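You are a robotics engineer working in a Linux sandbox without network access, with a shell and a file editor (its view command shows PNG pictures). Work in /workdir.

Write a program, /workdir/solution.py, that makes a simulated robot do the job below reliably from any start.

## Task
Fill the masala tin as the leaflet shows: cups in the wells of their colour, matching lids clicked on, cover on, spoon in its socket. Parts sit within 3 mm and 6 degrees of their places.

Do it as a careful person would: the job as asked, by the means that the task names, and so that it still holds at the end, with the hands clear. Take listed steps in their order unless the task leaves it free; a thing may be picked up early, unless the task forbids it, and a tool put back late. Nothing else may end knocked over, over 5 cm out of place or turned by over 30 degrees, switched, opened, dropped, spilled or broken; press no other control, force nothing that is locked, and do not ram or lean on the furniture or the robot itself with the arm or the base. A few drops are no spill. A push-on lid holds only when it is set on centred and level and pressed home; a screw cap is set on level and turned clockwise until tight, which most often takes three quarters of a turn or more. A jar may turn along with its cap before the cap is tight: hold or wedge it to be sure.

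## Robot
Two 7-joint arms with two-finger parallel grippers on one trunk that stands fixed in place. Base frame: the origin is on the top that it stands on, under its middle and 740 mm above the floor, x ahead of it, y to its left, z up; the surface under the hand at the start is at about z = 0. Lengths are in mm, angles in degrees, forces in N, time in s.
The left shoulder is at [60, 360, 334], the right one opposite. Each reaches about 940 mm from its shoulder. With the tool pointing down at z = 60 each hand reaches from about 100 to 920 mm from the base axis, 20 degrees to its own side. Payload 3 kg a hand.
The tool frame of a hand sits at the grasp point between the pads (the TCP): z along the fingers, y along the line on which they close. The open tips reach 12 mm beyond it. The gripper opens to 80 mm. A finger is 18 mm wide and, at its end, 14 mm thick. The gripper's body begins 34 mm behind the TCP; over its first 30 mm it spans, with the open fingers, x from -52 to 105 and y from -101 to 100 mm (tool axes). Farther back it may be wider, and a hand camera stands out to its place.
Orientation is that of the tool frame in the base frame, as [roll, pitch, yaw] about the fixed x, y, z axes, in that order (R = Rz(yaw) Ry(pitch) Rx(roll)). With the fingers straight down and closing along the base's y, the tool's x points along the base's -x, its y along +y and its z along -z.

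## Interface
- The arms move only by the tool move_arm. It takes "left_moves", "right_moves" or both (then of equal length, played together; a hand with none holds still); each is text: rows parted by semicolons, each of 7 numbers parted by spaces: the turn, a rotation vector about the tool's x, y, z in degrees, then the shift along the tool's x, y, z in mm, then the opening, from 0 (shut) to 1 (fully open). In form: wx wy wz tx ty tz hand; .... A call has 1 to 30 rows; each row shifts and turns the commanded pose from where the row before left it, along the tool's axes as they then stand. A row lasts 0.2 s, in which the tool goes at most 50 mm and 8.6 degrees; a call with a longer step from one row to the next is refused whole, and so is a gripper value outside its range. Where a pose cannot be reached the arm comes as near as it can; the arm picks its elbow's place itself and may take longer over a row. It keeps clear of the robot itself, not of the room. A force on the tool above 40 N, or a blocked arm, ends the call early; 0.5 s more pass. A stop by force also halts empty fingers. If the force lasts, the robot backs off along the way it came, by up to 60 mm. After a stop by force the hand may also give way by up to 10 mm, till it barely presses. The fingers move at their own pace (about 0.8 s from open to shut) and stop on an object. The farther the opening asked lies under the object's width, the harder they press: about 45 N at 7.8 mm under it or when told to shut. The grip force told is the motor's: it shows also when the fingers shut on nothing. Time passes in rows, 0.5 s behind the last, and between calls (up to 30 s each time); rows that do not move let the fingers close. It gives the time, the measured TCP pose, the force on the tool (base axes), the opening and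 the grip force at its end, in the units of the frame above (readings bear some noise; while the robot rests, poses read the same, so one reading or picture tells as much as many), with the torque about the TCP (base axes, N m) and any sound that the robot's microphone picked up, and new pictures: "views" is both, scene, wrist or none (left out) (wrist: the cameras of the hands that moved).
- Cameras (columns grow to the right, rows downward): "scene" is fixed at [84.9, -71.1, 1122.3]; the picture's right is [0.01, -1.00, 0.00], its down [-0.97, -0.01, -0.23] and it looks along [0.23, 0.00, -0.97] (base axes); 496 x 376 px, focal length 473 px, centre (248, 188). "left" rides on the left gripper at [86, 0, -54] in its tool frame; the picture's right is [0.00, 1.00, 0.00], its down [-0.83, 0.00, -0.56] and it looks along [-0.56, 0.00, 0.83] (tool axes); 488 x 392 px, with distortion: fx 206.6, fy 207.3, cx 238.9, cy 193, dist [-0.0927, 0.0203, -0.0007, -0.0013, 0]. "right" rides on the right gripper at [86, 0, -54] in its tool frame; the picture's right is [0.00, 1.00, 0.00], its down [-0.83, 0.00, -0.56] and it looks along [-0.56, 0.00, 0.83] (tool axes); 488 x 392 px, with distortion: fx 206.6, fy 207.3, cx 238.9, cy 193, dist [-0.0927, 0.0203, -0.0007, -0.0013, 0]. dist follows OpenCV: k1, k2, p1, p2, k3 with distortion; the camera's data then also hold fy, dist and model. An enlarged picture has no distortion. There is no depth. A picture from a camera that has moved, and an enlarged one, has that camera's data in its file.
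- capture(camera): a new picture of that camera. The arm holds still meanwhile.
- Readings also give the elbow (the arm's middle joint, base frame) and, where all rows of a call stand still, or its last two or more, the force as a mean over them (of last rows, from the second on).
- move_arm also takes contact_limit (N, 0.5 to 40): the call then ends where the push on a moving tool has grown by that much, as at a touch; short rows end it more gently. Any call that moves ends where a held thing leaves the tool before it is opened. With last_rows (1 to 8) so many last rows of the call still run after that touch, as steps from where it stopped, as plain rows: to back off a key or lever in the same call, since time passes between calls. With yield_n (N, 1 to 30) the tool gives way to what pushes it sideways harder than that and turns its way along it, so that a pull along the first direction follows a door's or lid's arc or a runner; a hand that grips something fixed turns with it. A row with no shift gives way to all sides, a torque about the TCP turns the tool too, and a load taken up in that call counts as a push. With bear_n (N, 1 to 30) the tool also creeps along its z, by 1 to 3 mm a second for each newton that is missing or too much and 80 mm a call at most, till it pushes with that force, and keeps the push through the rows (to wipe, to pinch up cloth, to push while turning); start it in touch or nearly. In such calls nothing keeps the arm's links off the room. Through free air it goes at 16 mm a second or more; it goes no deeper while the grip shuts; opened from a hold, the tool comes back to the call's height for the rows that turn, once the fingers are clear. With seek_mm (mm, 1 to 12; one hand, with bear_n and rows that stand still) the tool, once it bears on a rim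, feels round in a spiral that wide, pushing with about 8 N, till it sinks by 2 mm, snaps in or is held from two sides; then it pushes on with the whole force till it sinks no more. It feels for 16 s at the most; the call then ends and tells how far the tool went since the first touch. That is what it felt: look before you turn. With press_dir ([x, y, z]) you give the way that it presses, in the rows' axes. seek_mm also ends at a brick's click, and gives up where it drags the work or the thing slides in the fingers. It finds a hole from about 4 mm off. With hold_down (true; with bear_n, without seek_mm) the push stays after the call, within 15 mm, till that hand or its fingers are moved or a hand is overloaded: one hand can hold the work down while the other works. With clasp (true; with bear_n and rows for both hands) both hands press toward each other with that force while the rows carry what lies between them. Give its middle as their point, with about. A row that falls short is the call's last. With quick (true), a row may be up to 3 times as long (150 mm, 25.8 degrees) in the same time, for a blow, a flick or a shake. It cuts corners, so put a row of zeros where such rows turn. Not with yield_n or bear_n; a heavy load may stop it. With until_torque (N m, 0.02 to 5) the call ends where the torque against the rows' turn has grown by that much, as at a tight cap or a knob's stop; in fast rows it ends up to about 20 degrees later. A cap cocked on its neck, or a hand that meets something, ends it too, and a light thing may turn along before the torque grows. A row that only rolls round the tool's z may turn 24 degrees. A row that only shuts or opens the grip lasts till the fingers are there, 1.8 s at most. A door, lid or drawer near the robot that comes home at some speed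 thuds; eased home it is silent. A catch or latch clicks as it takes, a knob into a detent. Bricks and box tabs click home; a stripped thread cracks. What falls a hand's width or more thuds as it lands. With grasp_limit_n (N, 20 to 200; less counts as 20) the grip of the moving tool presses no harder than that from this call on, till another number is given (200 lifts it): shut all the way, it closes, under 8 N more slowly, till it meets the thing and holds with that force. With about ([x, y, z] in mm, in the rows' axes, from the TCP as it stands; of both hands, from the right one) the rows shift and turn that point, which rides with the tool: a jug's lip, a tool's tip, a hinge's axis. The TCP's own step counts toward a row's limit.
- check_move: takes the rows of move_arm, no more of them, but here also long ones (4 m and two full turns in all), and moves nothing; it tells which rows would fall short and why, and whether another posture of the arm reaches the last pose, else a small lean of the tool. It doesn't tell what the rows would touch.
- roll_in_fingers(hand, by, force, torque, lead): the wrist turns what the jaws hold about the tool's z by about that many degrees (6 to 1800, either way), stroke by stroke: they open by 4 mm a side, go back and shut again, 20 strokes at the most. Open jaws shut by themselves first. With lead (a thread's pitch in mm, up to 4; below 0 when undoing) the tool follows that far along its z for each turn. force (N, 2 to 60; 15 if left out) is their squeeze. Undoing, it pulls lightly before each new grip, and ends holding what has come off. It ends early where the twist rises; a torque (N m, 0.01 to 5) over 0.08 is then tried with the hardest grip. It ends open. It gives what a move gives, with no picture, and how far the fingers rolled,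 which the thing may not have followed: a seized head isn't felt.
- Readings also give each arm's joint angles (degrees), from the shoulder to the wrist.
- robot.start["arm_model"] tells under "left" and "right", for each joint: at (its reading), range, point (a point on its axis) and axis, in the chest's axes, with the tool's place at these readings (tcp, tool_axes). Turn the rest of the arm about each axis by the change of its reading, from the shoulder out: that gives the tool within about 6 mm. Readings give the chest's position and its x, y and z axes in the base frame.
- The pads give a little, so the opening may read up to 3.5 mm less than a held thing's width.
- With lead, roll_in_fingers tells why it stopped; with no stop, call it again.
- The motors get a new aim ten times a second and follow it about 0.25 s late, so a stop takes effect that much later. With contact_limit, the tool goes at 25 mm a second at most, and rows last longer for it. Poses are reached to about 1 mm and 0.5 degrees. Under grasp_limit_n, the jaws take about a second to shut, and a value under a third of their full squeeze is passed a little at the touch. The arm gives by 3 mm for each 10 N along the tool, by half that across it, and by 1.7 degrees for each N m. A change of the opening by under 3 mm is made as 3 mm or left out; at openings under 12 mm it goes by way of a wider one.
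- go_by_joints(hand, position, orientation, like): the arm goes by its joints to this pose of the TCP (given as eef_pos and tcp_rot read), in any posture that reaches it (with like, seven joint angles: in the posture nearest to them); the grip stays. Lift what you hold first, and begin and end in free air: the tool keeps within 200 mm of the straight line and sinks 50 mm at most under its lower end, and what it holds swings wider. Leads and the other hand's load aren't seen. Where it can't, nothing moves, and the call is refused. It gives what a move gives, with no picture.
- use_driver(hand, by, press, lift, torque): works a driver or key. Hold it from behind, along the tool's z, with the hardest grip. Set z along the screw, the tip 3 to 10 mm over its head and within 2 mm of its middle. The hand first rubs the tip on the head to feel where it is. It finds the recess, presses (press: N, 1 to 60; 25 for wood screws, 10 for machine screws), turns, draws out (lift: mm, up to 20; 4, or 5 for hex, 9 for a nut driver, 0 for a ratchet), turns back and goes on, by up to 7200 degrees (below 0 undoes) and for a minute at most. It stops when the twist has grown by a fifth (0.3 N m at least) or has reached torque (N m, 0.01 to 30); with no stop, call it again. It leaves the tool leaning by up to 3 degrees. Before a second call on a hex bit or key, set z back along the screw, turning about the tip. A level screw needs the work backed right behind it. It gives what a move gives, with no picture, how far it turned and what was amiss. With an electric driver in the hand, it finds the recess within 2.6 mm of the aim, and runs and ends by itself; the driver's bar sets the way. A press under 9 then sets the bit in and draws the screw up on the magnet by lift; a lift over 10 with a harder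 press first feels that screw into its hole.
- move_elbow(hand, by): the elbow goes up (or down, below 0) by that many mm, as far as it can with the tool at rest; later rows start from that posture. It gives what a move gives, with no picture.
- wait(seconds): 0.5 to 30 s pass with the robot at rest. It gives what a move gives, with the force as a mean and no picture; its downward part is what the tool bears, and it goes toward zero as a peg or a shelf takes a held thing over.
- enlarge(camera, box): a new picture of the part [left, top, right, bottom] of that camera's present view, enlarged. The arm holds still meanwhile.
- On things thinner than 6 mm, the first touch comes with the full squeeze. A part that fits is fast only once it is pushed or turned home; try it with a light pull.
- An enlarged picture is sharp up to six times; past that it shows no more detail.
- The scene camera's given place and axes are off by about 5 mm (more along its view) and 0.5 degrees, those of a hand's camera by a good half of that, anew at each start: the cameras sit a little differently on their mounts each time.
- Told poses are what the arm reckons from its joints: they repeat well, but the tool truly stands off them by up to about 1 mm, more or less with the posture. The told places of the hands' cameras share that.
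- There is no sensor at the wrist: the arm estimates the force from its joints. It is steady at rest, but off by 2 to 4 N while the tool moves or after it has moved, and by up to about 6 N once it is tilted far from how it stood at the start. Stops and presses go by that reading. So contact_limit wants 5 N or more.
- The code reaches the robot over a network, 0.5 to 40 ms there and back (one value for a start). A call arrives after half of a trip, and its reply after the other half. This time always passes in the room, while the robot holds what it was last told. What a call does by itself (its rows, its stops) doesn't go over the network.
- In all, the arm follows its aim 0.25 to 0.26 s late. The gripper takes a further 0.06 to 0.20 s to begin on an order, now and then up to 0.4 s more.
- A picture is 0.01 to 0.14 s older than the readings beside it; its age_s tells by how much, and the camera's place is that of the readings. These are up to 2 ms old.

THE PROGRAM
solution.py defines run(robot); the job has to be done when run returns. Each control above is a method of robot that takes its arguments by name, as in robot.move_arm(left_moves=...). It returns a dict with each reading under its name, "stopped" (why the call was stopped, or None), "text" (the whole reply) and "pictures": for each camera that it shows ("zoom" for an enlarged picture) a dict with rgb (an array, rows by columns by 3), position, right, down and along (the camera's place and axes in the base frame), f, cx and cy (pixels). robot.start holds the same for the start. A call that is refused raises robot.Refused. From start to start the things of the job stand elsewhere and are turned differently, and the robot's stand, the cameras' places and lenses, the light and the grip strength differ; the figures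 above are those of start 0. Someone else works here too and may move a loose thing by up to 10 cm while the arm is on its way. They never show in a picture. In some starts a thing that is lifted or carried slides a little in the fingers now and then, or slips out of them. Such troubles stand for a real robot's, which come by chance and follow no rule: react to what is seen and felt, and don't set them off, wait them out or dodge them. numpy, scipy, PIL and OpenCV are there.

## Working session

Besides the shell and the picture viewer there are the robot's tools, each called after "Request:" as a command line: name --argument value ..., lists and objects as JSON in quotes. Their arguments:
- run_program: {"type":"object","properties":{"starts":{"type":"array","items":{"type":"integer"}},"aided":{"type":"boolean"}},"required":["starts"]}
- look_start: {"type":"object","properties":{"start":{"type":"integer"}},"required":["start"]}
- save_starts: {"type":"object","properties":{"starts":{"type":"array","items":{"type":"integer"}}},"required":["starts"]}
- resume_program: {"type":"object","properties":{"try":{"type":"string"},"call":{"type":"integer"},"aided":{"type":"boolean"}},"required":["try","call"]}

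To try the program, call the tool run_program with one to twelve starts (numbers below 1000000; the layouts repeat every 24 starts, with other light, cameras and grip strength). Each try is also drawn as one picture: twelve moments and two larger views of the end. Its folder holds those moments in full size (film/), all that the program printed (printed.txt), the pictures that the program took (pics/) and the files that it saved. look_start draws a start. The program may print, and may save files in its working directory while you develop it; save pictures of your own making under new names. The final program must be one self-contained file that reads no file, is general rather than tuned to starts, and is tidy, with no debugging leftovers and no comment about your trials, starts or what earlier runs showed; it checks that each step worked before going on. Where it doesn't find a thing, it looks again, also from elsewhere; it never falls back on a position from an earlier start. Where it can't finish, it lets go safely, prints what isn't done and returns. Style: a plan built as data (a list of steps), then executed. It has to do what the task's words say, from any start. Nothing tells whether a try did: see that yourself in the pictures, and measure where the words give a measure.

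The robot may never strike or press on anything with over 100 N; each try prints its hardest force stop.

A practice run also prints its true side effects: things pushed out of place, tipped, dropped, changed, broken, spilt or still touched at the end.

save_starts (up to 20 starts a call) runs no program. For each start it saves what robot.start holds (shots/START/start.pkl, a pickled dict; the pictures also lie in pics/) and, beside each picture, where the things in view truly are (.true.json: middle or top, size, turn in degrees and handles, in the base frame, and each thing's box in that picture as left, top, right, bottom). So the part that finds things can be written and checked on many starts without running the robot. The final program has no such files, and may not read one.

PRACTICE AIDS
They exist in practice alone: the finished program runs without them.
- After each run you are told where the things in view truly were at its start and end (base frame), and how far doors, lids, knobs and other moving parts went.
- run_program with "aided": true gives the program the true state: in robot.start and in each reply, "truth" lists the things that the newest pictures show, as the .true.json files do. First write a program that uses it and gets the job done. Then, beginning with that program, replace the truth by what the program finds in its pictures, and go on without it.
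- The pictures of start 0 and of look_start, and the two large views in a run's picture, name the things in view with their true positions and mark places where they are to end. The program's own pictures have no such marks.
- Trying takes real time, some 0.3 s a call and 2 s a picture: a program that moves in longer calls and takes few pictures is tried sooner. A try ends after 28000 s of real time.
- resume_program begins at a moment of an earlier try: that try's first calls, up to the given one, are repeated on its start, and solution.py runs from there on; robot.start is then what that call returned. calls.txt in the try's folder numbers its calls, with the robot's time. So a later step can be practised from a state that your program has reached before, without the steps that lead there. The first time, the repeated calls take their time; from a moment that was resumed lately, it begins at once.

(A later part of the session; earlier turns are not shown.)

```bash
cd /workdir; cat src/00_head.py src/10_kin.py src/20_bench.py
```

```text
"""Fill the masala tin as its leaflet shows: cups, lids, cover, spoon.

The job is the list PLAN at the end of this file.  Each step finds its part with
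the hand cameras, plans a clear way for one arm, moves the part and then checks
the result; a step that failed is tried again from what the cameras show then.

Lengths are in mm, angles in degrees.  A pose is (x, y, z, heading, pitch): the
heading is the way the hand's camera looks, and a positive pitch leans the hand
away from its camera's side, so that the camera rises.
"""
from contextlib import contextmanager, suppress
from copy import copy, deepcopy
from dataclasses import dataclass, replace
from itertools import product

import cv2
import numpy as np
from scipy.ndimage import maximum_filter
from scipy.optimize import linear_sum_assignment
from scipy.spatial.transform import Rotation

# ------------------------------------------------------------------ the parts

CUP_RADIUS, CUP_LIP, CUP_HEIGHT = 24.5, 23.2, 42.0
LID_RADIUS, LID_PLUG, LID_TOP, LID_KNOB, LID_HEIGHT, PLUG_RADIUS = 25.2, 6.0, 10.0, 7.0, 24.0, 20.5
LID_SEAT = 40.0                      # underside of a lid that is home on a cup in the tin
TIN_RADIUS, TIN_LEDGE = 114.0, 16.0
RIM_RADIUS, RIM_BORE, RIM_TOP = 108.0, 105.0, 30.0
WELL_RING, WELL_RADIUS, WELL_TOP, WELL_FLOOR, LABEL_RADIUS = 69.0, 25.5, 14.0, 4.0, 23.2
SOCKET_ARM, SOCKET_RADIUS, SOCKET_BORE, SOCKET_TOP, SOCKET_FLOOR = 132.0, 10.5, 6.75, 36.0, 4.0
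COVER_RADIUS, COVER_WINDOW, COVER_TOP, COVER_KNOB, COVER_HEIGHT = 112.5, 95.5, 60.0, 15.0, 86.0
HANDLE_END, BOWL_MIDDLE, BOWL_END = -40.0, 50.0, 65.0           # along the spoon, from the middle of its handle
HANDLE_RADIUS, BOWL_LENGTH, BOWL_WIDTH, BOWL_RIM, BOWL_HOLLOW = 6.0, 31.4, 23.0, 3.3, (28.3, 21.3)
TAPER = (HANDLE_END, 2.0, 35.0), (HANDLE_RADIUS, HANDLE_RADIUS, 4.3)
LEAFLET_LEAN, LEAFLET_HEIGHT = 0.58, 270.0      # it recedes by LEAN for each mm of height
LEAFLET_WIDTH = 420.0
TABLE_BESIDE, WALL_BESIDE, WALL_BEHIND = 560.0, 920.0, 270.0      # safe room from the middle of the leaflet's foot

# Tones (see View) of each spice's paint seen from above, of that paint on a cup's wall, and of the spice itself.
PAINTS = {
    "masala": ((0.42, 0.66, 0.86), (0.09, 0.27, 0.44), (0.10, -0.24, -0.69)),          # white
    "fennel": ((-0.45, 0.23, 0.02), (-0.85, -0.30, -0.62), (-0.11, 0.14, -0.09)),      # green
    "chilli": ((0.30, -0.45, -0.30), (-0.21, -0.90, -0.92), (0.05, -0.69, -0.74)),     # red
    "turmeric": ((0.52, 0.63, -0.17), (0.04, 0.06, -0.88), (0.40, 0.36, -0.90)),       # yellow
    "coriander": ((-0.45, 0.05, 0.75), (-0.94, -0.54, 0.07), (-0.04, 0.02, -0.16)),    # blue
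    "cumin": ((-0.66, -0.45, -0.25), (-0.97, -0.92, -0.82), (-0.41, -0.35, -0.45)),    # black
    "mustard": ((-0.13, -0.18, 0.59), (-0.56, -0.71, -0.01), (-0.79, -0.78, -0.65)),   # purple
}
WOOD = (0.15, 0.08, -0.03)

SIDES = ("left", "right")
FULL_OPENING, LOOSE = 80.0, 9.0      # the fingers let go by opening LOOSE wider than a thing


class Trouble(Exception):
    """A step went otherwise than planned; it may be tried again."""


class Refusal(Trouble):
    """The robot refused a call, and nothing moved."""


def unit(angle):
    """Level unit vector(s) at this bearing."""
    angle = np.radians(angle)
    return np.stack([np.cos(angle), np.sin(angle)], -1)


def bearing(vector):
    return np.degrees(np.arctan2(vector[..., 1], vector[..., 0]))


def wrap(angle):
    return (np.asarray(angle) + 180.0) % 360.0 - 180.0


def length(vector):
    return np.linalg.norm(vector, axis=-1)


def at_height(xy, z):
    xy = np.asarray(xy, float)
    return np.concatenate([xy, np.broadcast_to(z, xy.shape[:-1])[..., None]], -1)


def ring(radius, z, count):
    """Points round a level circle about the origin."""
    return at_height(radius * unit(np.arange(count) * 360.0 / count), z)


WELLS = np.vstack([(0, 0), WELL_RING * unit(np.arange(30, 360, 60))])      # in the tin's axes, with its socket along x


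def raised(pose, height):
    return pose + np.multiply.outer(height, [0, 0, 1, 0, 0])


def tool_axes(pose):
    """Rotation matrices (the tool's axes as columns) of poses."""
    heading, pitch = np.radians(pose[..., 3]), np.radians(pose[..., 4])
    ch, sh, cp, sp = np.cos(heading), np.sin(heading), np.cos(pitch), np.sin(pitch)
    return np.stack([np.stack([-ch * cp, -sh * cp, sp], -1),
                     np.stack([-sh, ch, 0 * ch], -1),
                     np.stack([-ch * sp, -sh * sp, -cp], -1)], -1)


def pose_of(position, axes):
    return np.r_[position, bearing(axes[:2, 1]) - 90, np.degrees(np.arctan2(axes[2, 0], -axes[2, 2]))]


# ------------------------------------------------------ arm model and clearance

BODY_MARGIN, THING_MARGIN, JOINT_MARGIN = 22.0, 2.0, 3.0
FREE_HEIGHT = 104.0                  # a TCP this high passes over all that stands on the table
SHOULDER_ROOM = 208.0                # the robot keeps a wrist this far from the other arm's shoulder
AMPLE = 25.0                         # more slack than this is no better

# Spheres (x, y, z, radius) that wrap the gripper's body and camera, in tool axes.
PALM = np.array([(0, y, -52, 19) for y in np.linspace(-85, 85, 9)]
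                + [(0, y, -78, 25) for y in np.linspace(-77, 77, 5)]
                + [(0, y, -117, 24) for y in (-72, 78)]
                + [(-37, 0, -60, 22), (52, 0, -73, 11), (88, 0, -55, 21)], float)
# The post between the arms: its foot and bracket, then its leaning pole.
POST_FOOT = np.array([(*xy, z, 22) for xy in 34 * unit(np.arange(0, 360, 30)) for z in (5, 28)] + [(0, 0, 60, 32)]
                     + [(x, y, 99, 15) for x in range(-90, 51, 20) for y in (-13, 13)], float)
POST_POLE = np.array([(-8 - 0.2 * z, 0, z, 24) for z in range(60, 900, 35)], float)
# Styles of posture, as joint angles for a hand straight ahead: elbow up or swivelled, then elbow out or wrist turned in.
PLAIN_STYLES = [(-swivel, 10, swivel, 125, 0, 45, 0) for swivel in (0, -35, 35)]
ODD_STYLES = [np.array(style) * (side, 1, side, 1, side, 1, side) for side in (1, -1)
              for style in ((-60, 75, 65, 160, -80, 100, 60), (-50, 60, 50, 110, -80, 40, 0), (-20, 20, 0, 155, 135, -8, -135))]


def hand_spheres(opening):
    fingers = [(x, side * (opening / 2 + y), z, radius) for side in (-1, 1)
               for x, y, z, radius in ((-3, 7, 5, 7), (3, 7, 5, 7), (0, 9, -7, 10), (0, 15, -24, 13))]
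    return np.vstack([PALM, fingers])


def sphere_gap(these, those):
    """Least gap between two sets of spheres, for each case of the batch."""
    a, b = these[..., :3], those[..., :3]
    squared = (a * a).sum(-1)[..., :, None] + (b * b).sum(-1)[..., None, :] - 2 * a @ np.swapaxes(b, -1, -2)
    return (np.sqrt(np.maximum(squared, 0)) - these[..., :, None, 3] - those[..., None, :, 3]).min((-1, -2))


@dataclass
class Leaflet:
    """The standing leaflet, by the middle of its foot edge, that edge's bearing and half its width."""
    foot: np.ndarray
    along: float
    half: float

    def gap(self, spheres):
        offset = spheres[..., :2] - self.foot
        z = spheres[..., 2]
        before = (LEAFLET_LEAN * z - offset @ unit(self.along - 90)) / np.hypot(1, LEAFLET_LEAN)
        beside = np.abs(offset @ unit(self.along)) - self.half
        apart = np.stack([before, beside, z - LEAFLET_HEIGHT], -1)
        return length(np.maximum(apart, 0)) + np.minimum(apart.max(-1), 0) - spheres[..., 3]


@dataclass
class Room:
    """What a moving arm has to keep clear of."""
    robot: np.ndarray                # spheres of the other arm and the pole
    shoulder: np.ndarray             # the other arm's shoulder
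    columns: np.ndarray              # upright tubes on the table: x, y, bore, radius, top
    leaflet: Leaflet
    margin: float = BODY_MARGIN      # to keep from the robot itself

    def gap(self, spheres):
        """Least gap from the spheres to the things in the room, for each case of the batch."""
        offset = spheres[..., :2] - self.leaflet.foot
        walls = np.minimum(WALL_BEHIND - offset[..., 0], WALL_BESIDE - np.abs(offset[..., 1])) - spheres[..., 3]
        gaps = [walls.min(-1), self.leaflet.gap(spheres).min(-1), sphere_gap(spheres, POST_FOOT)]
        if len(self.columns):
            x, y, bore, radius, top = self.columns.T
            away = np.hypot(spheres[..., 0, None] - x, spheres[..., 1, None] - y)
            beside = np.maximum(np.maximum(away - radius, bore - away), 0)
            above = np.maximum(spheres[..., 2, None] - top, 0)
            gaps.append((np.hypot(beside, above) - spheres[..., 3, None]).min((-1, -2)))
        return np.min(gaps, 0)


class Chain:
    """One arm's kinematics and shape, for batches of joint angles."""

    def __init__(self, model, chest):
        self.at, self.limits = np.array(model["at"]), np.array(model["range"])
        self.points = np.array(model["point"]) + chest
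        self.axes = np.array(model["axis"])
        self.axes /= length(self.axes)[:, None]
        self.cross = np.cross(np.eye(3), self.axes[:, None])
        self.tool = np.eye(4)
        self.tool[:3, :3] = Rotation.from_matrix(np.array(model["tool_axes"]).T).as_matrix()
        self.tool[:3, 3] = np.array(model["tcp"]) + chest
        self.base = self.points[0, :2]
        self.sense = np.sign(self.axes[0, 2])

        shoulder, _, upper, elbow, wrist, _, flange = self.points
        up = -self.tool[:3, 2]
        fore = self.axes[4] * np.sign(self.axes[4] @ (elbow - wrist))
        parts = {
            "base": [(-1, at_height(self.base, z), r) for z, r in ((30, 82), (85, 81), (140, 75), (200, 70), (260, 72))]
                    + [(-1, at_height(self.base + (x, y), 5), 52) for x in (-105, -50) for y in (-45, 45)]
                    + [(0, shoulder + s * self.axes[1], 68) for s in (-58, 0, 58)],
            "upper": [(2, shoulder + t * (upper - shoulder), 62) for t in (0.3, 0.55, 0.8)],
            "elbow": [(3, elbow + s * self.axes[3], 64) for s in (-50, 50)] + [(4, wrist + d * fore, 60) for d in (310, 240)],
            "wrist": [(4, wrist + d * fore + s * self.axes[5], r) for d, s, r in ((160, 60, 42), (80, 75, 38), (0, 70, 50))]
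                     + [(5, wrist, 55)] + [(5, flange + d * up, 46) for d in (160, 100, 40)],
        }
        flat = [(name, *sphere) for name, spheres in parts.items() for sphere in spheres]
        self.part = np.array([name for name, *_ in flat])
        self.link = np.array([link for _, link, _, _ in flat])
        self.centres = np.array([np.r_[centre, 1] for _, _, centre, _ in flat])
        self.radii = np.array([radius for *_, radius in flat], float)

    def links(self, joints):
        """Each link's displacement from the model's posture, then the fixed base's."""
        angle = np.radians(joints - self.at)[..., None, None]
        turn = np.eye(3) + np.sin(angle) * self.cross + (1 - np.cos(angle)) * (self.cross @ self.cross)
        moves = np.tile(np.eye(4), (len(joints), 8, 1, 1))
        moves[:, :7, :3, :3] = turn
        moves[:, :7, :3, 3] = self.points - (turn @ self.points[..., None])[..., 0]
        for i in range(1, 7):
            moves[:, i] = moves[:, i - 1] @ moves[:, i]
        return moves

    def forward(self, joints):
        return self.links(joints)[:, 6] @ self.tool

    def solve(self, joints, poses, rounds):
        """Least joint motion toward the poses; also tells where they were reached."""
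        wanted = tool_axes(poses)
        for i in range(rounds + 1):
            moves = self.links(joints)[:, :7]
            tool = moves[:, 6] @ self.tool
            shift = (poses[:, :3] - tool[:, :3, 3]) / 300
            turn = np.cross(tool[:, :3, :3], wanted, axis=1).sum(-1) / 2
            error = np.hstack([shift, turn])
            if i == rounds or np.abs(error).max() < 1e-3:
                break
            axes = (moves[..., :3, :3] @ self.axes[..., None])[..., 0]
            points = (moves[..., :3, :3] @ self.points[..., None])[..., 0] + moves[..., :3, 3]
            rates = np.concatenate([np.cross(axes, tool[:, None, :3, 3] - points) / 300, axes], -1)
            weights = np.linalg.solve(np.swapaxes(rates, 1, 2) @ rates + 1e-3 * np.eye(6), error[..., None])
            step = np.degrees(rates @ weights)[..., 0]
            step *= np.minimum(1, 25 / (np.abs(step).max(1, keepdims=True) + 1e-9))
            joints = np.clip(joints + step, *self.limits.T)
        facing = (tool[:, :3, :3] * wanted).sum((1, 2)) > 2
        return joints, facing & (length(error) < 0.012)

    def postures(self, poses, styles):
        """Postures in these styles that reach the poses, and which pose each is for."""
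        which = np.repeat(np.arange(len(poses)), len(styles))
        swing, middle = bearing(poses[which, :2] - self.base), self.limits[6].mean()
        seeds = np.tile(np.array(styles, float), (len(poses), 1))
        seeds[:, 0] += self.sense * swing
        seeds[:, 6] = wrap(seeds[:, 6] + self.sense * (swing - poses[which, 3]) - middle) + middle
        joints, reached = self.solve(np.clip(seeds, *self.limits.T), poses[which], 25)
        return joints[reached], which[reached]

    def spheres(self, joints, opening, load=None):
        """Spheres of the arm's links, and of the hand with what it holds."""
        moves = self.links(joints)
        arm = (moves[:, self.link] @ self.centres[..., None])[..., 0]
        arm[..., 3] = self.radii
        local = hand_spheres(opening)
        local = np.broadcast_to(local, (len(joints), *local.shape))
        if load is not None:
            local = np.concatenate([local, np.broadcast_to(load, (len(joints), *load.shape[-2:]))], 1)
        tool = moves[:, 6] @ self.tool
        centres = local[..., :3] @ np.swapaxes(tool[:, :3, :3], 1, 2) + tool[:, None, :3, 3]
        return arm, np.concatenate([centres, local[..., 3:]], -1)

    def slack(self, joints, room, opening, load=None):
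        """How much room these postures leave, in mm or the like; below zero they won't do."""
        arm, hand = self.spheres(joints, opening, load)
        own, bare = arm[:, np.isin(self.part, ("base", "upper"))], hand[:, :len(hand_spheres(opening))]
        outer = np.concatenate([arm[:, self.part == "wrist"], bare], 1)
        limbs = arm[:, self.part != "base"]
        palm = hand[:, :len(PALM)]
        body = np.minimum(sphere_gap(outer, own), sphere_gap(np.concatenate([limbs, bare], 1), room.robot))
        body = np.minimum(body, sphere_gap(palm, arm[:, self.part == "elbow"]))
        body = np.minimum(body, length(arm[:, self.link == 5][:, 0, :3] - room.shoulder) - SHOULDER_ROOM)
        things = np.minimum(room.gap(hand), room.gap(limbs) - 15)
        things = np.minimum(things, (palm[..., 2] - palm[..., 3]).min(1))
        things = np.minimum(things, (limbs[..., 2] - limbs[..., 3]).min(1) - 15)
        if load is not None:
            held = hand[:, bare.shape[1]:]
            things = np.minimum(things, np.minimum(sphere_gap(held, own), sphere_gap(held, room.robot)) + 8)
        ends = np.minimum(joints - self.limits[:, 0], self.limits[:, 1] - joints).min(1)
        ends = np.minimum(ends, joints[:, 3] - 35)
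        return np.min([body - room.margin, 2.5 * (things - THING_MARGIN), 2.5 * (ends - JOINT_MARGIN)], 0).clip(None, AMPLE)

    def sweep(self, joints, ways, room, opening, load=None):
        """Follow a batch of ways (rows of poses) from these postures: the last postures and the least slack."""
        joints = np.array(np.broadcast_to(joints, (len(ways), 7)))
        least = np.full(len(ways), AMPLE)
        if load is not None:
            load = np.broadcast_to(load, (len(ways), *load.shape[-2:]))
        for leg in range(1, ways.shape[1]):
            start, change = ways[:, leg - 1], ways[:, leg] - ways[:, leg - 1]
            steps = int(max(length(change[:, :3]).max() / 30, length(change[:, 3:]).max() / 12)) + 1
            for share in np.arange(1, steps + 1) / steps:
                live = np.flatnonzero(least > -AMPLE)
                if len(live):
                    joints[live], reached = self.solve(joints[live], (start + share * change)[live], 4)
                    slack = self.slack(joints[live], room, opening, None if load is None else load[live])
                    least[live] = np.minimum(least[live], np.where(reached, slack, -np.inf))
        return joints, least

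    def swing(self, starts, ends, room, opening):
        """Least slack of moves by the joints; the tool also has to stay above all that stands on the table."""
        starts, ends = np.broadcast_arrays(np.atleast_2d(starts), np.atleast_2d(ends))
        first, last = self.forward(starts)[:, 2, 3], self.forward(ends)[:, 2, 3]
        floor = np.maximum(np.minimum(first, FREE_HEIGHT) - 12, np.minimum(first, last).clip(None, 250) - 60)
        least = np.full(len(starts), AMPLE)
        for share in np.linspace(0, 1, int(np.abs(ends - starts).max() / 6) + 3)[1:]:
            live = np.flatnonzero(least > -AMPLE)
            if len(live):
                joints = (starts + share * (ends - starts))[live]
                aloft = 2.5 * (self.forward(joints)[:, 2, 3] - floor[live])
                least[live] = np.min([least[live], self.slack(joints, room, opening), aloft], 0)
        return least

    def is_direct(self, start, end):
        """Moved by the joints, the tool stays near the straight line and hardly sinks."""
        tool = self.forward(np.linspace(start, end, 25))[:, :3, 3]
        offset, line = tool - tool[0], tool[-1] - tool[0]
        along = np.clip(offset @ line / (line @ line + 1e-9), 0, 1)
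        return length(offset - np.outer(along, line)).max() < 170 and tool[:, 2].min() > tool[[0, -1], 2].min() - 35


# ------------------------------------------------------------ what lies where

LYING = 60.0                         # a cup or lid that leans more has fallen over


@dataclass
class Hold:
    """How a hand has a thing."""
    offset: tuple                    # the TCP in the thing's axes
    width: float                     # what the fingers read on it
    opening: float                   # the opening that goes round it
    turn: float = 0.0                # the hand's heading and pitch against the thing's
    lean: float = 0.0
    anyhow: bool = False             # it is taken as if it stood upright, and may turn in the fingers

    def fits(self, width, play):
        return abs(width - self.width) < play + 11 * self.anyhow

    def between(self, place, pose):
        """This hold as it is with the thing at the place and the hand at the pose."""
        turn, lean = pose[3:] - place[3:]
        return replace(self, offset=(pose[:3] - place[:3]) @ thing_axes(place), turn=turn, lean=lean)

    def facing(self, thing, headings):
        """The places that the thing counts as having when taken at these headings; of a slant, the part along each is kept."""
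        kind, places = KINDS[thing.kind], turned(thing.place, headings)
        places[:, 4] *= 0 if self.anyhow else unit(places[:, 3] - thing.place[3])[:, 0]
        places[:, :3] += (thing_axes(thing.place) - thing_axes(places)) @ ((0, 0, kind.waist) if self.anyhow else kind.hold.offset)
        return places

    def hand(self, places):
        """The hand's poses that bring the thing to these places."""
        return np.concatenate([places[..., :3] + thing_axes(places) @ self.offset,
                               places[..., 3:] + (self.turn, self.lean)], -1)

    def on(self, thing, headings):
        """The hand's poses that take the thing at these headings."""
        return self.hand(self.facing(thing, headings))

    def place(self, pose):
        """The thing's place with the hand at this pose."""
        place = pose - (0, 0, 0, self.turn, self.lean)
        place[:3] -= thing_axes(place) @ self.offset
        return place

    def load(self, thing):
        """The thing's spheres in tool axes."""
        spheres = thing.spheres()
        spheres[:, :3] = (spheres[:, :3] - self.offset) @ tool_axes(np.array([0, 0, 0, self.turn, self.lean]))
        return spheres


@dataclass
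class Kind:
    """How a kind of thing stands in the way, and how it is handled."""
    columns: tuple                   # upright tubes: distance along its heading, bore, radius, top
    hold: Hold = None                # the usual one
    heights: tuple = ()              # heights to carry it at, the lowest first
    entry: float = 0.0               # how far it sinks into its seat
    zoom: float = 2.0                # how much a close look at it is enlarged
    waist: float = 0.0               # where along its axis its bulk lies
    on_edge: tuple = (13, 30)        # left at this height and slant, it rocks onto its underside

    @property
    def top(self):
        return self.columns[0][3]


KINDS = {
    "tin": Kind(((0, RIM_BORE, TIN_RADIUS, RIM_TOP), (0, 0, RIM_BORE, WELL_TOP), (SOCKET_ARM, 0, SOCKET_RADIUS, SOCKET_TOP))),
    "cup": Kind(((0, 0, CUP_RADIUS, CUP_HEIGHT),),
                Hold((0, 0, 32), 48.5, 59), heights=(66, 104), entry=10, zoom=3, waist=21),
    "lid": Kind(((0, 0, LID_RADIUS, LID_TOP), (0, 0, LID_KNOB, LID_HEIGHT)),
                Hold((0, 0, 24), 13.2, 36), heights=(76, 104), entry=7, zoom=3, waist=8, on_edge=(34, 66)),
    "cover": Kind(((0, 0, COVER_RADIUS, COVER_TOP), (0, 0, COVER_KNOB, COVER_HEIGHT)),
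                  Hold((0, 0, 77), 28.8, 56), heights=(86, 110), entry=15, zoom=1.5, waist=58),
    "spoon": Kind(tuple((along, 0, 8, 6) for along in range(-35, 35, 13)) + ((BOWL_MIDDLE, 0, 16, 8),),
                  Hold((0, 0, 8), 11.5, 46), heights=(70, 100, 140), entry=32,
                  on_edge=(-22, 48)),        # pushed down that far, it turns flat in the fingers
}


def thing_axes(place):
    """A thing's place is given like a pose, with its z axis up at no pitch."""
    return tool_axes(place) * (-1, 1, -1)


@dataclass(eq=False)
class Thing:
    kind: str
    spice: str = ""
    place: np.ndarray = None         # middle of its underside (the spoon's: of its handle); None if not known
    home: bool = False               # it sits where it belongs, and moves with the tin
    lost: bool = True                # it has to be looked for before its place can be trusted

    @property
    def name(self):
        return f"{self.spice} {self.kind}".strip()

    @property
    def overturned(self):
        return bool(self.spice) and abs(self.place[4]) > LYING

    @property
    def middle(self):
        return self.place[:3] + thing_axes(self.place) @ KINDS[self.kind].hold.offset

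    def columns(self):
        axes = thing_axes(self.place)
        return [(*(self.place[:2] + axes[:2] @ (along, 0, top / 2)), bore, radius,
                 self.place[2] + axes[2] @ (along, 0, top) + radius * abs(axes[2, 0]))
                for along, bore, radius, top in KINDS[self.kind].columns]

    def tubes(self):
        """Its columns as far as they hide other things (x, y, bore, radius, bottom, top); the cover's top is glass."""
        return [(x, y, COVER_WINDOW if radius == COVER_RADIUS else bore, radius, self.place[2], top)
                for x, y, bore, radius, top in self.columns()]

    def spheres(self):
        """Spheres round its outline, in its own axes."""
        if self.kind == "spoon":
            return np.array([(along, 0, 0, radius) for along, _, radius, _ in KINDS["spoon"].columns], float)
        _, _, radius, top = KINDS[self.kind].columns[0]
        centres = np.vstack([ring(radius - 6, z, 8 + int(radius / 4)) for z in {6, max(6, top - 6)}])
        return np.column_stack([centres, np.full(len(centres), 7.0)])


def turned(place, headings):
    """The place at each of these headings."""
    places = np.tile(np.asarray(place, float), (len(headings), 1))
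    places[:, 3] = headings
    return places


class Bench:
    """All that is known of the table."""

    def __init__(self):
        things = [Thing(kind) for kind in ("tin", "cover", "spoon")]
        things += [Thing(kind, spice) for kind in ("cup", "lid") for spice in PAINTS]
        self.things = {thing.name: thing for thing in things}
        self.tin = self.things["tin"]
        self.wells = {}              # the middle of each spice's well, in the tin's axes
        self.leaflet = Leaflet(np.array([570.0, 0.0]), 90.0, 2000.0)    # until it is seen: all across the far side

    def known(self, *without):
        return [thing for thing in self.things.values() if thing.place is not None and thing not in without]

    def trusted(self, *without):
        return [thing for thing in self.known(*without) if not (self.tin if thing.home else thing).lost]

    def lost(self):
        """The things to look for; the tin has to wait while the cover lies askew on it."""
        cover = self.things["cover"]
        hidden = not (cover.lost or cover.home) and cover.place[2] > 12 and length((cover.place - self.tin.place)[:2]) < 200
        return [thing for thing in self.things.values() if thing.lost and not (hidden and thing is self.tin)]

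    def columns(self, *without):
        return np.array([column for thing in self.known(*without) for column in thing.columns()]).reshape(-1, 5)

    def tubes(self, *without):
        return [tube for thing in self.trusted(*without) for tube in thing.tubes()]

    def home(self, thing):
        """The place where the thing belongs."""
        centre, heading = self.tin.place[:2], self.tin.place[3]
        if thing.kind == "spoon":
            return np.r_[centre + SOCKET_ARM * unit(heading), SOCKET_FLOOR - HANDLE_END, heading, -90]
        if thing.spice:
            centre = centre + thing_axes(self.tin.place)[:2, :2] @ self.wells[thing.spice]
        return np.r_[centre, {"cup": WELL_FLOOR, "lid": LID_SEAT, "cover": TIN_LEDGE}[thing.kind], heading, 0]

    def without(self, thing):
        bench = copy(self)
        bench.things = {name: other for name, other in self.things.items() if other is not thing}
        return bench

    def finished(self):
        """A bench on which only the spoon is still to be put away."""
        bench = Bench()
        bench.leaflet, bench.things["cover"].home = self.leaflet, True
        bench.put(bench.tin, self.tin.place)
        return bench

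    def with_tin(self, place):
        bench = deepcopy(self)
        bench.put(bench.tin, place)
        return bench

    def put(self, thing, place):
        """Note a thing's place; what the tin holds goes with it."""
        thing.place, thing.lost = place, False
        for part in self.things.values():
            if part.home:
                part.place = self.home(part)
```

```bash
cd /workdir; cat src/30_arm.py src/40_plan.py
```

```text
# -------------------------------------------------------------------- one arm

ROW_SHIFT, ROW_TURN, MOST_ROWS = 45.0, 7.5, 30


class Arm:
    """An arm's readings, the pose that it was last told, and its moves."""

    def __init__(self, robot, side):
        self.robot, self.side = robot, side
        self.chain = Chain(robot.start["arm_model"][side], np.array(robot.start["chest position"]))
        self.mount = np.zeros(3)     # how its camera truly sits against its told place
        self.opening = FULL_OPENING
        self.held = self.hold = None
        self.snapped = False
        self.way_out = None          # while the hand is down among the things: where it goes back to
        self.pose = np.zeros(5)
        self.read(robot.start)
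        self.take_stock()

    def read(self, reply):
        self.joints = np.array(reply[f"{self.side}_joint angles"])
        self.width = reply[f"{self.side}_gripper_width"]
        self.force = np.array(reply[f"{self.side}_contact_force"])
        self.axes = Rotation.from_euler("xyz", reply[f"{self.side}_tcp_rot"], degrees=True).as_matrix()
        self.measured = self.unwound(pose_of(reply[f"{self.side}_eef_pos"], self.axes))

    def take_stock(self):
        """After a stop the next rows begin where the arm stands."""
        self.pose, self.told_axes = self.measured.copy(), self.axes

    def call(self, control, **arguments):
        try:
            reply = getattr(self.robot, control)(**arguments)
        except self.robot.Refused as refusal:
            raise Refusal(f"the {self.side} arm refused: {refusal}") from refusal
        if f"{self.side}_eef_pos" in reply:
            self.read(reply)
        self.snapped |= "heard: snap" in reply["text"]
        return reply

    def unwound(self, poses):
        """The poses with whole turns added, so that the first has about the hand's heading."""
        return poses + (0, 0, 0, 360 * np.round((self.pose[3] - np.atleast_2d(poses)[0, 3]) / 360), 0)

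    def rows(self, way, shift, turn):
        """Rows from the told pose through the poses of the way, with the pose after each."""
        askew = Rotation.from_matrix(tool_axes(self.pose).T @ self.told_axes).as_rotvec(degrees=True)
        squaring = np.linspace(1, 0, int(length(askew) / turn + 0.9) + 1)
        poses = [self.pose] * len(squaring)
        for goal in way:
            change = goal - poses[-1]
            count = int(max(length(change[:3]) / shift, np.abs(change[3:]).sum() / turn)) + 1
            poses += list(poses[-1] + np.outer(np.arange(1, count + 1) / count, change))
        poses = np.array(poses)
        axes = tool_axes(poses)
        axes[:len(squaring)] = axes[0] @ Rotation.from_rotvec(np.outer(squaring, askew), degrees=True).as_matrix()
        turns = Rotation.from_matrix(np.swapaxes(axes[:-1], 1, 2) @ axes[1:]).as_rotvec(degrees=True)
        shifts = np.einsum("ni,nij->nj", np.diff(poses[:, :3], axis=0), axes[:-1])
        rows = np.column_stack([turns, shifts, np.full(len(turns), self.opening / FULL_OPENING)])
        return [" ".join(f"{value:.3f}" for value in row) for row in rows], poses[1:]

    def in_reach(self, way):
        rows, _ = self.rows(way, 400, 60)
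        return "every row is in reach" in self.call("check_move", **{f"{self.side}_moves": ";".join(rows)})["text"]

    def slide(self, *way, shift=ROW_SHIFT, touch=None):
        """Go straight through these poses. With touch (N) it ends at a contact, and tells whether it did."""
        rows, poses = self.rows(way, shift, ROW_TURN)
        options = {} if touch is None else {"contact_limit": touch}
        for first in range(0, len(rows), MOST_ROWS):
            start, self.pose = self.pose, poses[first:first + MOST_ROWS][-1]
            self.told_axes = tool_axes(self.pose)
            reply = self.call("move_arm", **{f"{self.side}_moves": ";".join(rows[first:first + MOST_ROWS])}, **options)
            short = "out of reach" in reply["text"] and length(self.measured - self.pose) > 4
            held_up = reply["stopped"] or (short and "out of reach")
            if "on the row's line" in reply["text"]:
                leg = self.pose - start
                self.pose = start + leg * ((self.measured - start)[:3] @ leg[:3]) / (leg[:3] @ leg[:3])
            elif held_up:
                self.take_stock()
            self.check_grip()
            if reply["stopped"] and touch is not None:
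                return True
            if held_up:
                raise Trouble(f"the {self.side} arm was held up: {held_up}")
        return False

    def withdraw(self):
        way_out, self.way_out = self.way_out, None
        if way_out is not None:
            self.slide(way_out, shift=20)

    def settle(self, pose):
        """Make up for how far the hand lags behind this pose, which it was told."""
        self.take_stock()
        self.slide(pose)

    def swing(self, goal):
        """Go to this posture by the joints, in as few calls as the robot takes; where it takes none, slide."""
        path = list(np.linspace(self.joints, goal, int(np.abs(goal - self.joints).max() / 12) + 2)[1:])
        while path:
            count = len(path)
            while count and not (self.chain.is_direct(self.joints, path[count - 1]) and self.go_by_joints(path[count - 1])):
                count = count * 2 // 3
            if not count:
                tool = self.chain.forward(path[0][None])[0]
                self.slide(self.unwound(pose_of(tool[:3, 3], tool[:3, :3])))
            del path[:count or 1]

    def go_by_joints(self, joints):
        tool = self.chain.forward(joints[None])[0]
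        try:
            reply = self.call("go_by_joints", hand=self.side, position=tool[:3, 3].tolist(), like=joints.tolist(),
                              orientation=Rotation.from_matrix(tool[:3, :3]).as_euler("xyz", degrees=True).tolist())
        except Refusal:
            return False
        self.take_stock()
        if reply["stopped"] or length(self.measured[:3] - tool[:3, 3]) > 6:
            raise Trouble(f"the {self.side} arm was held up: {reply['stopped'] or 'out of reach'}")
        return True

    def fingers(self, opening):
        if opening != self.opening:
            self.opening = opening
            self.call("move_arm", **{f"{self.side}_moves": f"0 0 0 0 0 0 {opening / FULL_OPENING:.3f}"})

    def grip(self, thing, place, hold):
        """Shut the fingers on the thing at this place; tells whether they met something of its width."""
        opening = self.opening
        self.fingers(0)
        if not hold.fits(self.width, 3):
            self.fingers(opening)
            return False
        self.held, self.hold, self.way_out = thing, hold.between(place, self.measured), None
        self.hold.offset[1] = 0
        return True

    @property
    def slipped(self):
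        return self.held is not None and not self.hold.fits(self.width, 5)

    def check_grip(self):
        if self.slipped:
            raise Trouble(f"the {self.held.name} slipped")

    def press(self, force, seek=None):
        """Push straight down, feeling round for the seat if seek (mm) is given, and ease off."""
        def bear(force, rows, **options):
            options[f"{self.side}_moves"] = ";".join([f"0 0 0 0 0 0 {self.opening / FULL_OPENING:.3f}"] * rows)
            self.call("move_arm", bear_n=force, press_dir=(-self.told_axes[2]).tolist(), **options)

        if seek:
            bear(force, 2, seek_mm=seek)
        else:
            bear(force, 10)
        if self.force[2] > 6:
            bear(2, 4)
        self.take_stock()
        self.check_grip()


# ------------------------------------------------------------------- planning

HOVER, LAST_LOOK = 76.0, 30.0        # a hand looks at a thing from this far before taking it
PARK = np.array([340.0, 500.0, 600.0, 25.0, 0.0])
SHY = 10.0                           # the robot keeps its arms this much farther apart than from itself
MIRROR = {"left": np.array([1, 1, 1, 1, 1]), "right": np.array([1, -1, 1, -1, 1])}
ALL_ROUND = np.arange(0, 360, 15)
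LEANS = (0, 15, -15, 30, -30, 45, 55)
SKEWS = np.array([0, 20, -20, 40, -40])      # taken this far askew, the spoon turns into line as the fingers shut
MEETING = np.array([450.0, -20.0, 200.0, 90.0, -45.0])      # where the spoon is held out to the left hand
RETREAT = np.array([450.0, -180.0, 300.0, 30.0, 0.0])       # where the right hand goes then, to untwist
BY_THE_BOWL = Hold((BOWL_MIDDLE, 0, 0), BOWL_WIDTH, BOWL_WIDTH + 30, lean=90)


def backed(poses, distance, lowest=FREE_HEIGHT):
    """The poses drawn back along the fingers."""
    poses = poses - distance * np.concatenate([tool_axes(poses)[..., 2], np.zeros(poses.shape[:-1] + (2,))], -1)
    return raised(poses, np.maximum(lowest - poses[..., 2], 0))


def on_edge(thing, places):
    """The thing tipped either way at these places: a hand can turn it nearly upright, or from upside down onto its side."""
    height, slant = KINDS[thing.kind].on_edge
    if abs(thing.place[4]) > slant + 95:
        height, slant = 37, 110
    return np.vstack([places + (0, 0, height, 0, side * slant) for side in (-1, 1)])


def holds_on(thing):
    """The holds by which a thing can be laid elsewhere the right way up, the plainest first."""
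    kind, slant = KINDS[thing.kind], thing.place[4]
    usual = kind.hold.offset
    if thing.kind == "spoon":
        return [replace(kind.hold, offset=np.add(usual, (0, 0, lean / 30)), turn=turn, lean=lean)
                for lean in (0, 15, 30) for turn in (0, 180)]
    if thing.overturned:        # by its waist, where a lid is as wide as a cup
        return [Hold((0, 0, kind.waist) - 5 * tool_axes(np.array([0, 0, 0, 0, lean]))[:, 2], 49, 59, lean=lean)
                for lean in (slant - 15, slant - 25, slant, 50 - slant, 35 - slant)]
    return [replace(kind.hold, offset=np.add(usual, (np.clip(lean / 5, -6, 6), 0, abs(lean) / 20)), lean=lean) for lean in LEANS]


@dataclass
class Transfer:
    """One way to take a thing and bring it somewhere."""
    arm: Arm
    hold: Hold
    heading: float                   # the heading that the thing counts as having when it is taken
    posture: np.ndarray              # from which the hand looks at it and goes down to it
    way: np.ndarray                  # the hand's poses: lifted, on the way, over the goal, at the goal
    merit: float


class Planner:
    """Finds clear ways for one arm at a time, while the other is parked."""

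    def __init__(self, arms, bench):
        self.arms, self.bench = arms, bench
        self.parked = {arm: arm.chain.postures((PARK * MIRROR[arm.side])[None], PLAIN_STYLES)[0][0] for arm in arms}
        stops = np.array([(x, y, 300, heading, 0) for x, y in ((380, -40), (400, 250), (400, 500), (290, 600))
                          for heading in range(0, 360, 60)], float)
        self.stops = {arm: arm.chain.postures(stops * MIRROR[arm.side], PLAIN_STYLES[:1])[0] for arm in arms}
        self.styles, self.margin = PLAIN_STYLES, BODY_MARGIN
        self.failed = []             # arms and grasp poses that came to nothing

    def other(self, arm):
        return next(other for other in self.arms if other is not arm)

    def room(self, arm, *without, parked=True):
        """The room round this arm, with the other one as it stands or, for what is yet to be taken, parked."""
        other = self.other(arm)
        joints = self.parked[other] if parked and not arm.held else other.joints
        spheres = other.chain.spheres(joints[None], FULL_OPENING, other.held and other.hold.load(other.held))
        robot = np.vstack([POST_POLE, np.hstack(spheres)[0] + (0, 0, 0, SHY)])
        return Room(robot, other.chain.points[1], self.bench.columns(*without, arm.held, other.held), self.bench.leaflet, self.margin)

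    def route(self, arm, goal, margin):
        """Postures through which the empty hand gets to this one, by up to two stops, or None."""
        chain, stops = arm.chain, self.stops[arm]
        room = replace(self.room(arm, parked=False), margin=margin)
        needed = min(0, chain.slack(np.array([arm.joints, goal]), room, arm.opening).min() - 2)
        if chain.swing(arm.joints, goal, room, arm.opening)[0] > needed:
            return [goal]
        firsts = np.flatnonzero(chain.swing(arm.joints, stops, room, arm.opening) > needed)
        lasts = np.flatnonzero(chain.swing(goal, stops, room, arm.opening) > needed)
        pairs = sorted(product(firsts, lasts), key=lambda pair: np.abs(
            np.diff([arm.joints, *stops[list(pair)], goal], axis=0)).max(1).sum() + 60 * (pair[0] != pair[1]))
        for first, last in pairs[:40]:
            if first == last or chain.swing(stops[first], stops[last], room, arm.opening)[0] > 0:
                return [stops[i] for i in dict.fromkeys((first, last))] + [goal]
        return None

    def is_clear(self, arm, way, thing, opening):
        """The hand can slide through these poses, by what is known now."""
        room = replace(self.room(arm, thing, parked=False), margin=0)
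        return arm.chain.sweep(arm.joints, np.array([[arm.pose, *way]]), room, opening)[1][0] > -5

    def outlook(self, arm, poses, parked=True):
        """The best clear posture at one of these poses, or None."""
        joints, which = arm.chain.postures(poses, PLAIN_STYLES)
        if not len(joints):
            return None
        slack = arm.chain.slack(joints, self.room(arm, parked=parked), FULL_OPENING)
        merit = np.where(slack > 0, np.minimum(slack, 12) - 0.5 * which - np.abs(joints[:, 2]) / 30, -np.inf)
        return joints[merit.argmax()] if slack.max() > 0 else None

    def grasps(self, arm, thing, hold, headings):
        """Clear ways down to the thing, the best first: headings, postures over it and at it, slack."""
        poses = hold.on(thing, headings)
        fresh = [not any(arm is tried and length((pose - bad)[:3]) < 20 and abs(wrap(pose[3] - bad[3])) < 50
                         and abs(pose[4] - bad[4]) < 5 for tried, bad in self.failed) for pose in poses]
        poses, headings = poses[fresh], np.asarray(headings)[fresh]
        above, which = arm.chain.postures(backed(poses, HOVER), self.styles) if len(poses) else ([], [])
        if not len(which):
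            return []
        room, opening = self.room(arm, thing), hold.opening
        at, slack = arm.chain.sweep(above, np.stack([backed(poses, HOVER), poses], 1)[which], room, opening)
        slack = np.minimum(slack, arm.chain.slack(above, room, opening))
        best = {which[i]: i for i in np.argsort(slack - np.abs(above[:, 2]) / 20) if slack[i] > 0}
        ease = np.abs(above[:, 6] - arm.chain.limits[6].mean()) / 25
        return [(headings[which[i]], above[i], at[i], slack[i]) for i in sorted(best.values(), key=lambda i: ease[i] - slack[i])]

    def carry(self, arm, thing, hold, joints, starts, goals):
        """For hands that hold the thing at the starts: the best way of each to one of the goals, and its merit."""
        chain, room, load = arm.chain, self.room(arm, thing), hold.load(thing)
        ends = hold.hand(goals)
        postures, which = chain.postures(ends, self.styles)
        good = np.unique(which[chain.slack(postures, room, hold.width + LOOSE) > 0]) if len(which) else []
        ways, merits = np.zeros((len(starts), 4, 5)), np.full(len(starts), -np.inf)
        if not len(good):
            return ways, merits
        # Each end at the heading that keeps the wrist within its turn, and for each start the least turns only.
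        ends, goals = ends[good], goals[good]
        swing = bearing(ends[:, :2] - chain.base) - bearing(starts[:, None, :2] - chain.base)
        roll = (joints[:, 6, None] - chain.limits[6].mean()) * chain.sense
        turn = roll + wrap(swing) - wrap(roll + swing - (ends[:, 3] - starts[:, 3, None]))
        order = np.argsort(np.abs(turn), axis=1)
        order = order[:, np.unique(np.linspace(0, len(ends) - 1, 8).astype(int))]
        start, end = np.repeat(np.arange(len(starts)), order.shape[1]), order.ravel()
        last = ends[end]
        last[:, 3] = starts[start, 3] + turn[start, end]
        bottoms = np.array([hold.place(pose)[2] for pose in starts])
        for rank, (height, bend) in enumerate(product(KINDS[thing.kind].heights, (None, 0.0, 0.6))):
            lifted = raised(starts[start], np.maximum(height - bottoms[start], 0))
            over = raised(last, np.maximum(height - goals[end, 2], 0))
            between = (lifted + over) / 2
            if bend is not None:
                between = lifted + bend * (over - lifted)
                between[:, 0] = np.maximum(between[:, 0], 370)
            way = np.stack([starts[start], lifted, between, over, last], 1)
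            moved, rising = chain.sweep(joints[start], way[:, :2], room, hold.width)
            moved, passing = chain.sweep(moved, way[:, 1:4], room, hold.width, load)
            live = np.flatnonzero(np.minimum(rising, passing) > 0)
            if len(live):
                slack = chain.sweep(moved[live], way[live, 3:], room, hold.width + LOOSE)[1]
                slack = np.min([slack, rising[live], passing[live]], 0)
                for i, merit in zip(live, np.where(slack > 0, slack - np.abs(turn[start, end][live]) / 40 - rank, -np.inf)):
                    if merit > merits[start[i]]:
                        ways[start[i]], merits[start[i]] = way[i, 1:], merit
            if merits.max() > 8 - rank:
                break
        return ways, merits

    def transfer(self, thing, holds, goals, arms=None):
        """The best way to bring the thing to one of the goals, or None; earlier holds are preferred."""
        askew = np.abs(np.radians(thing.place[4]) * unit(ALL_ROUND)[:, 1]) * KINDS[thing.kind].columns[0][2]
        square = SKEWS if thing.kind == "spoon" else ALL_ROUND[askew < 4.4]
        nearest = sorted(arms or self.arms, key=lambda arm: length(thing.place[:2] - arm.chain.base))
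        options = []
        for (rank, hold), arm in product(enumerate(holds), nearest):
            grasps = self.grasps(arm, thing, hold, thing.place[3] + (ALL_ROUND if hold.anyhow else square))[:8]
            if grasps:
                heading, above, at, slack = map(np.array, zip(*grasps))
                ways, merits = self.carry(arm, thing, hold, at, hold.on(thing, heading), goals)
                merits += 2 * np.minimum(slack, 15) - np.arange(len(slack)) / 2 - 3 * rank
                merits -= np.abs(heading - thing.place[3]) / 4 * (thing.kind == "spoon")
                options += [Transfer(arm, hold, heading[i], above[i], ways[i], merits[i])
                            for i in np.flatnonzero(np.isfinite(merits))]
            if any(option.merit > 33 - 3 * rank for option in options):
                break
        return max(options, key=lambda option: option.merit, default=None)

    def homeward(self, thing):
        """The best way to bring the thing straight to where it belongs (the spoon: to the other hand), or None."""
        home, holds = self.bench.home(thing), [KINDS[thing.kind].hold]
        if thing.kind != "spoon":
            return self.transfer(thing, holds, turned(home, home[3] + ALL_ROUND))
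        options = [(-np.inf, None)]
        for taker in self.arms:
            meeting = MEETING * MIRROR[taker.side]
            transfer = self.transfer(thing, holds, meeting[None], [self.other(taker)])
            if transfer:
                pose = BY_THE_BOWL.hand(meeting)
                merit = self.carry(taker, thing, BY_THE_BOWL, self.outlook(taker, pose[None])[None], pose[None], home[None])[1][0]
                options.append((min(transfer.merit, 30 + merit), transfer))
        return max(options, key=lambda option: option[0])[1]

    def onward(self, arm, goals):
        """A way on which the hand brings what it holds to one of these places, or None."""
        for margin in (BODY_MARGIN, BODY_MARGIN - 12) if len(goals) else ():
            with self.supposing(margin=margin):
                ways, merits = self.carry(arm, arm.held, arm.hold, arm.joints[None], arm.pose[None], goals)
            if np.isfinite(merits[0]):
                return ways[0]
        return None

    def resting_places(self, thing, serves):
        """Places that serve, at a few free spots on the table near the thing, some within each arm's reach."""
        leaflet, others = self.bench.leaflet, self.bench.columns(thing)
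        grid = np.array(list(product(range(200, 620, 30), range(-540, 541, 30)))) + (0, leaflet.foot[1])
        headings, free = ALL_ROUND[::3], np.inf
        for along, _, radius, _ in KINDS[thing.kind].columns:
            points = grid[:, None] + along * unit(headings)
            gaps = [(length(points[..., None, :] - others[:, :2]) - others[:, 3]).min(-1),
                    leaflet.gap(at_height(at_height(points, 0), 0)) - 30, TABLE_BESIDE - np.abs(points[..., 1] - leaflet.foot[1])]
            free = np.minimum(free, np.min(gaps, 0) - radius)
        reach = np.array([length(grid - arm.chain.base) for arm in self.arms])
        risk = sum(np.maximum(300 - length(grid - other.place[:2]), 0) for other in self.bench.known(thing) if other.lost)
        order = np.argsort(length(grid - thing.place[:2]) - 4 * np.minimum(free.max(1), 65) + 3 * risk)
        found, tried = [], []
        for handy in (reach < 660) & (reach.min(0) > 330) & (free.max(1) > 24):
            enough, most = len(found) + 2, len(tried) + 9
            for i in order[handy[order]]:
                if len(found) < enough and len(tried) < most and all(length(grid[i] - other) > 70 for other in tried):
                    tried.append(grid[i])
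                    places = turned(np.r_[grid[i], HANDLE_RADIUS * (thing.kind == "spoon"), 0, 0], headings[free[i] > 24])
                    places = list(filter(serves, places)) if thing.kind == "spoon" else list(places) * serves(places[0])
                    found += [places] if places else []
        return np.array(sum(found, [])).reshape(-1, 5)

    @contextmanager
    def supposing(self, **changes):
        """Plan with another bench, other styles or another margin for a while."""
        were = {name: getattr(self, name) for name in changes}
        vars(self).update(changes)
        try:
            yield
        finally:
            vars(self).update(were)

    def is_handy(self, thing):
        """It can be brought straight home from where it is, when its turn comes."""
        with self.supposing(bench=self.bench.finished() if thing.kind == "spoon" else self.bench):
            transfer = self.homeward(thing)
        return bool(transfer and (thing.kind != "spoon" or transfer.merit > 35))

    def aside(self, thing):
        """The best way to bring a thing that is awkward to take to a place where it is not, or None."""
        with self.supposing(bench=self.bench.without(thing)):
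            goals = self.resting_places(thing, lambda place: self.is_handy(replace(thing, place=place)))
        ways = [(holds_on(thing), on_edge(thing, goals) if thing.overturned else goals)]
        if thing.spice and thing.place[4] > 8:
            ways.append(([Hold((0, 0, KINDS[thing.kind].waist + short), 53, opening, anyhow=True)
                          for opening in (69, 62) for short in (2, 7)], goals))
        for (holds, goals), odd in product(ways, (False, True)):
            with self.supposing(styles=PLAIN_STYLES + ODD_STYLES * odd, margin=BODY_MARGIN - 10 * odd):
                transfer = self.transfer(thing, holds, goals) if len(goals) else None
            if transfer:
                return transfer
        return None

    def in_the_way(self, thing):
        """The open cups and loose lids that stand where the fingers would go, the worst first."""
        fingers = thing.middle[:2] + 35 * unit(thing.place[3] + np.array([90, -90]))
        gaps = {other: length(other.place[:2] - fingers).min() for other in self.bench.known()
                if other.spice not in ("", thing.spice) and not self.bench.things[f"{other.spice} lid"].home}
        return sorted((other for other in gaps if gaps[other] < 65), key=gaps.get)

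    def put_away(self, arm):
        """A way on which the hand brings what it holds to a free spot on the table; failing that, straight down."""
        thing = arm.held
        thing.place = arm.hold.place(arm.measured)

        def way_to(places):
            return self.onward(arm, on_edge(thing, places) if abs(arm.hold.lean) > LYING else places)

        way = way_to(self.resting_places(thing, lambda place: thing.kind != "spoon" or way_to(place[None]) is not None))
        return np.array([arm.pose, raised(arm.pose, -thing.place[2])]) if way is None else way
```

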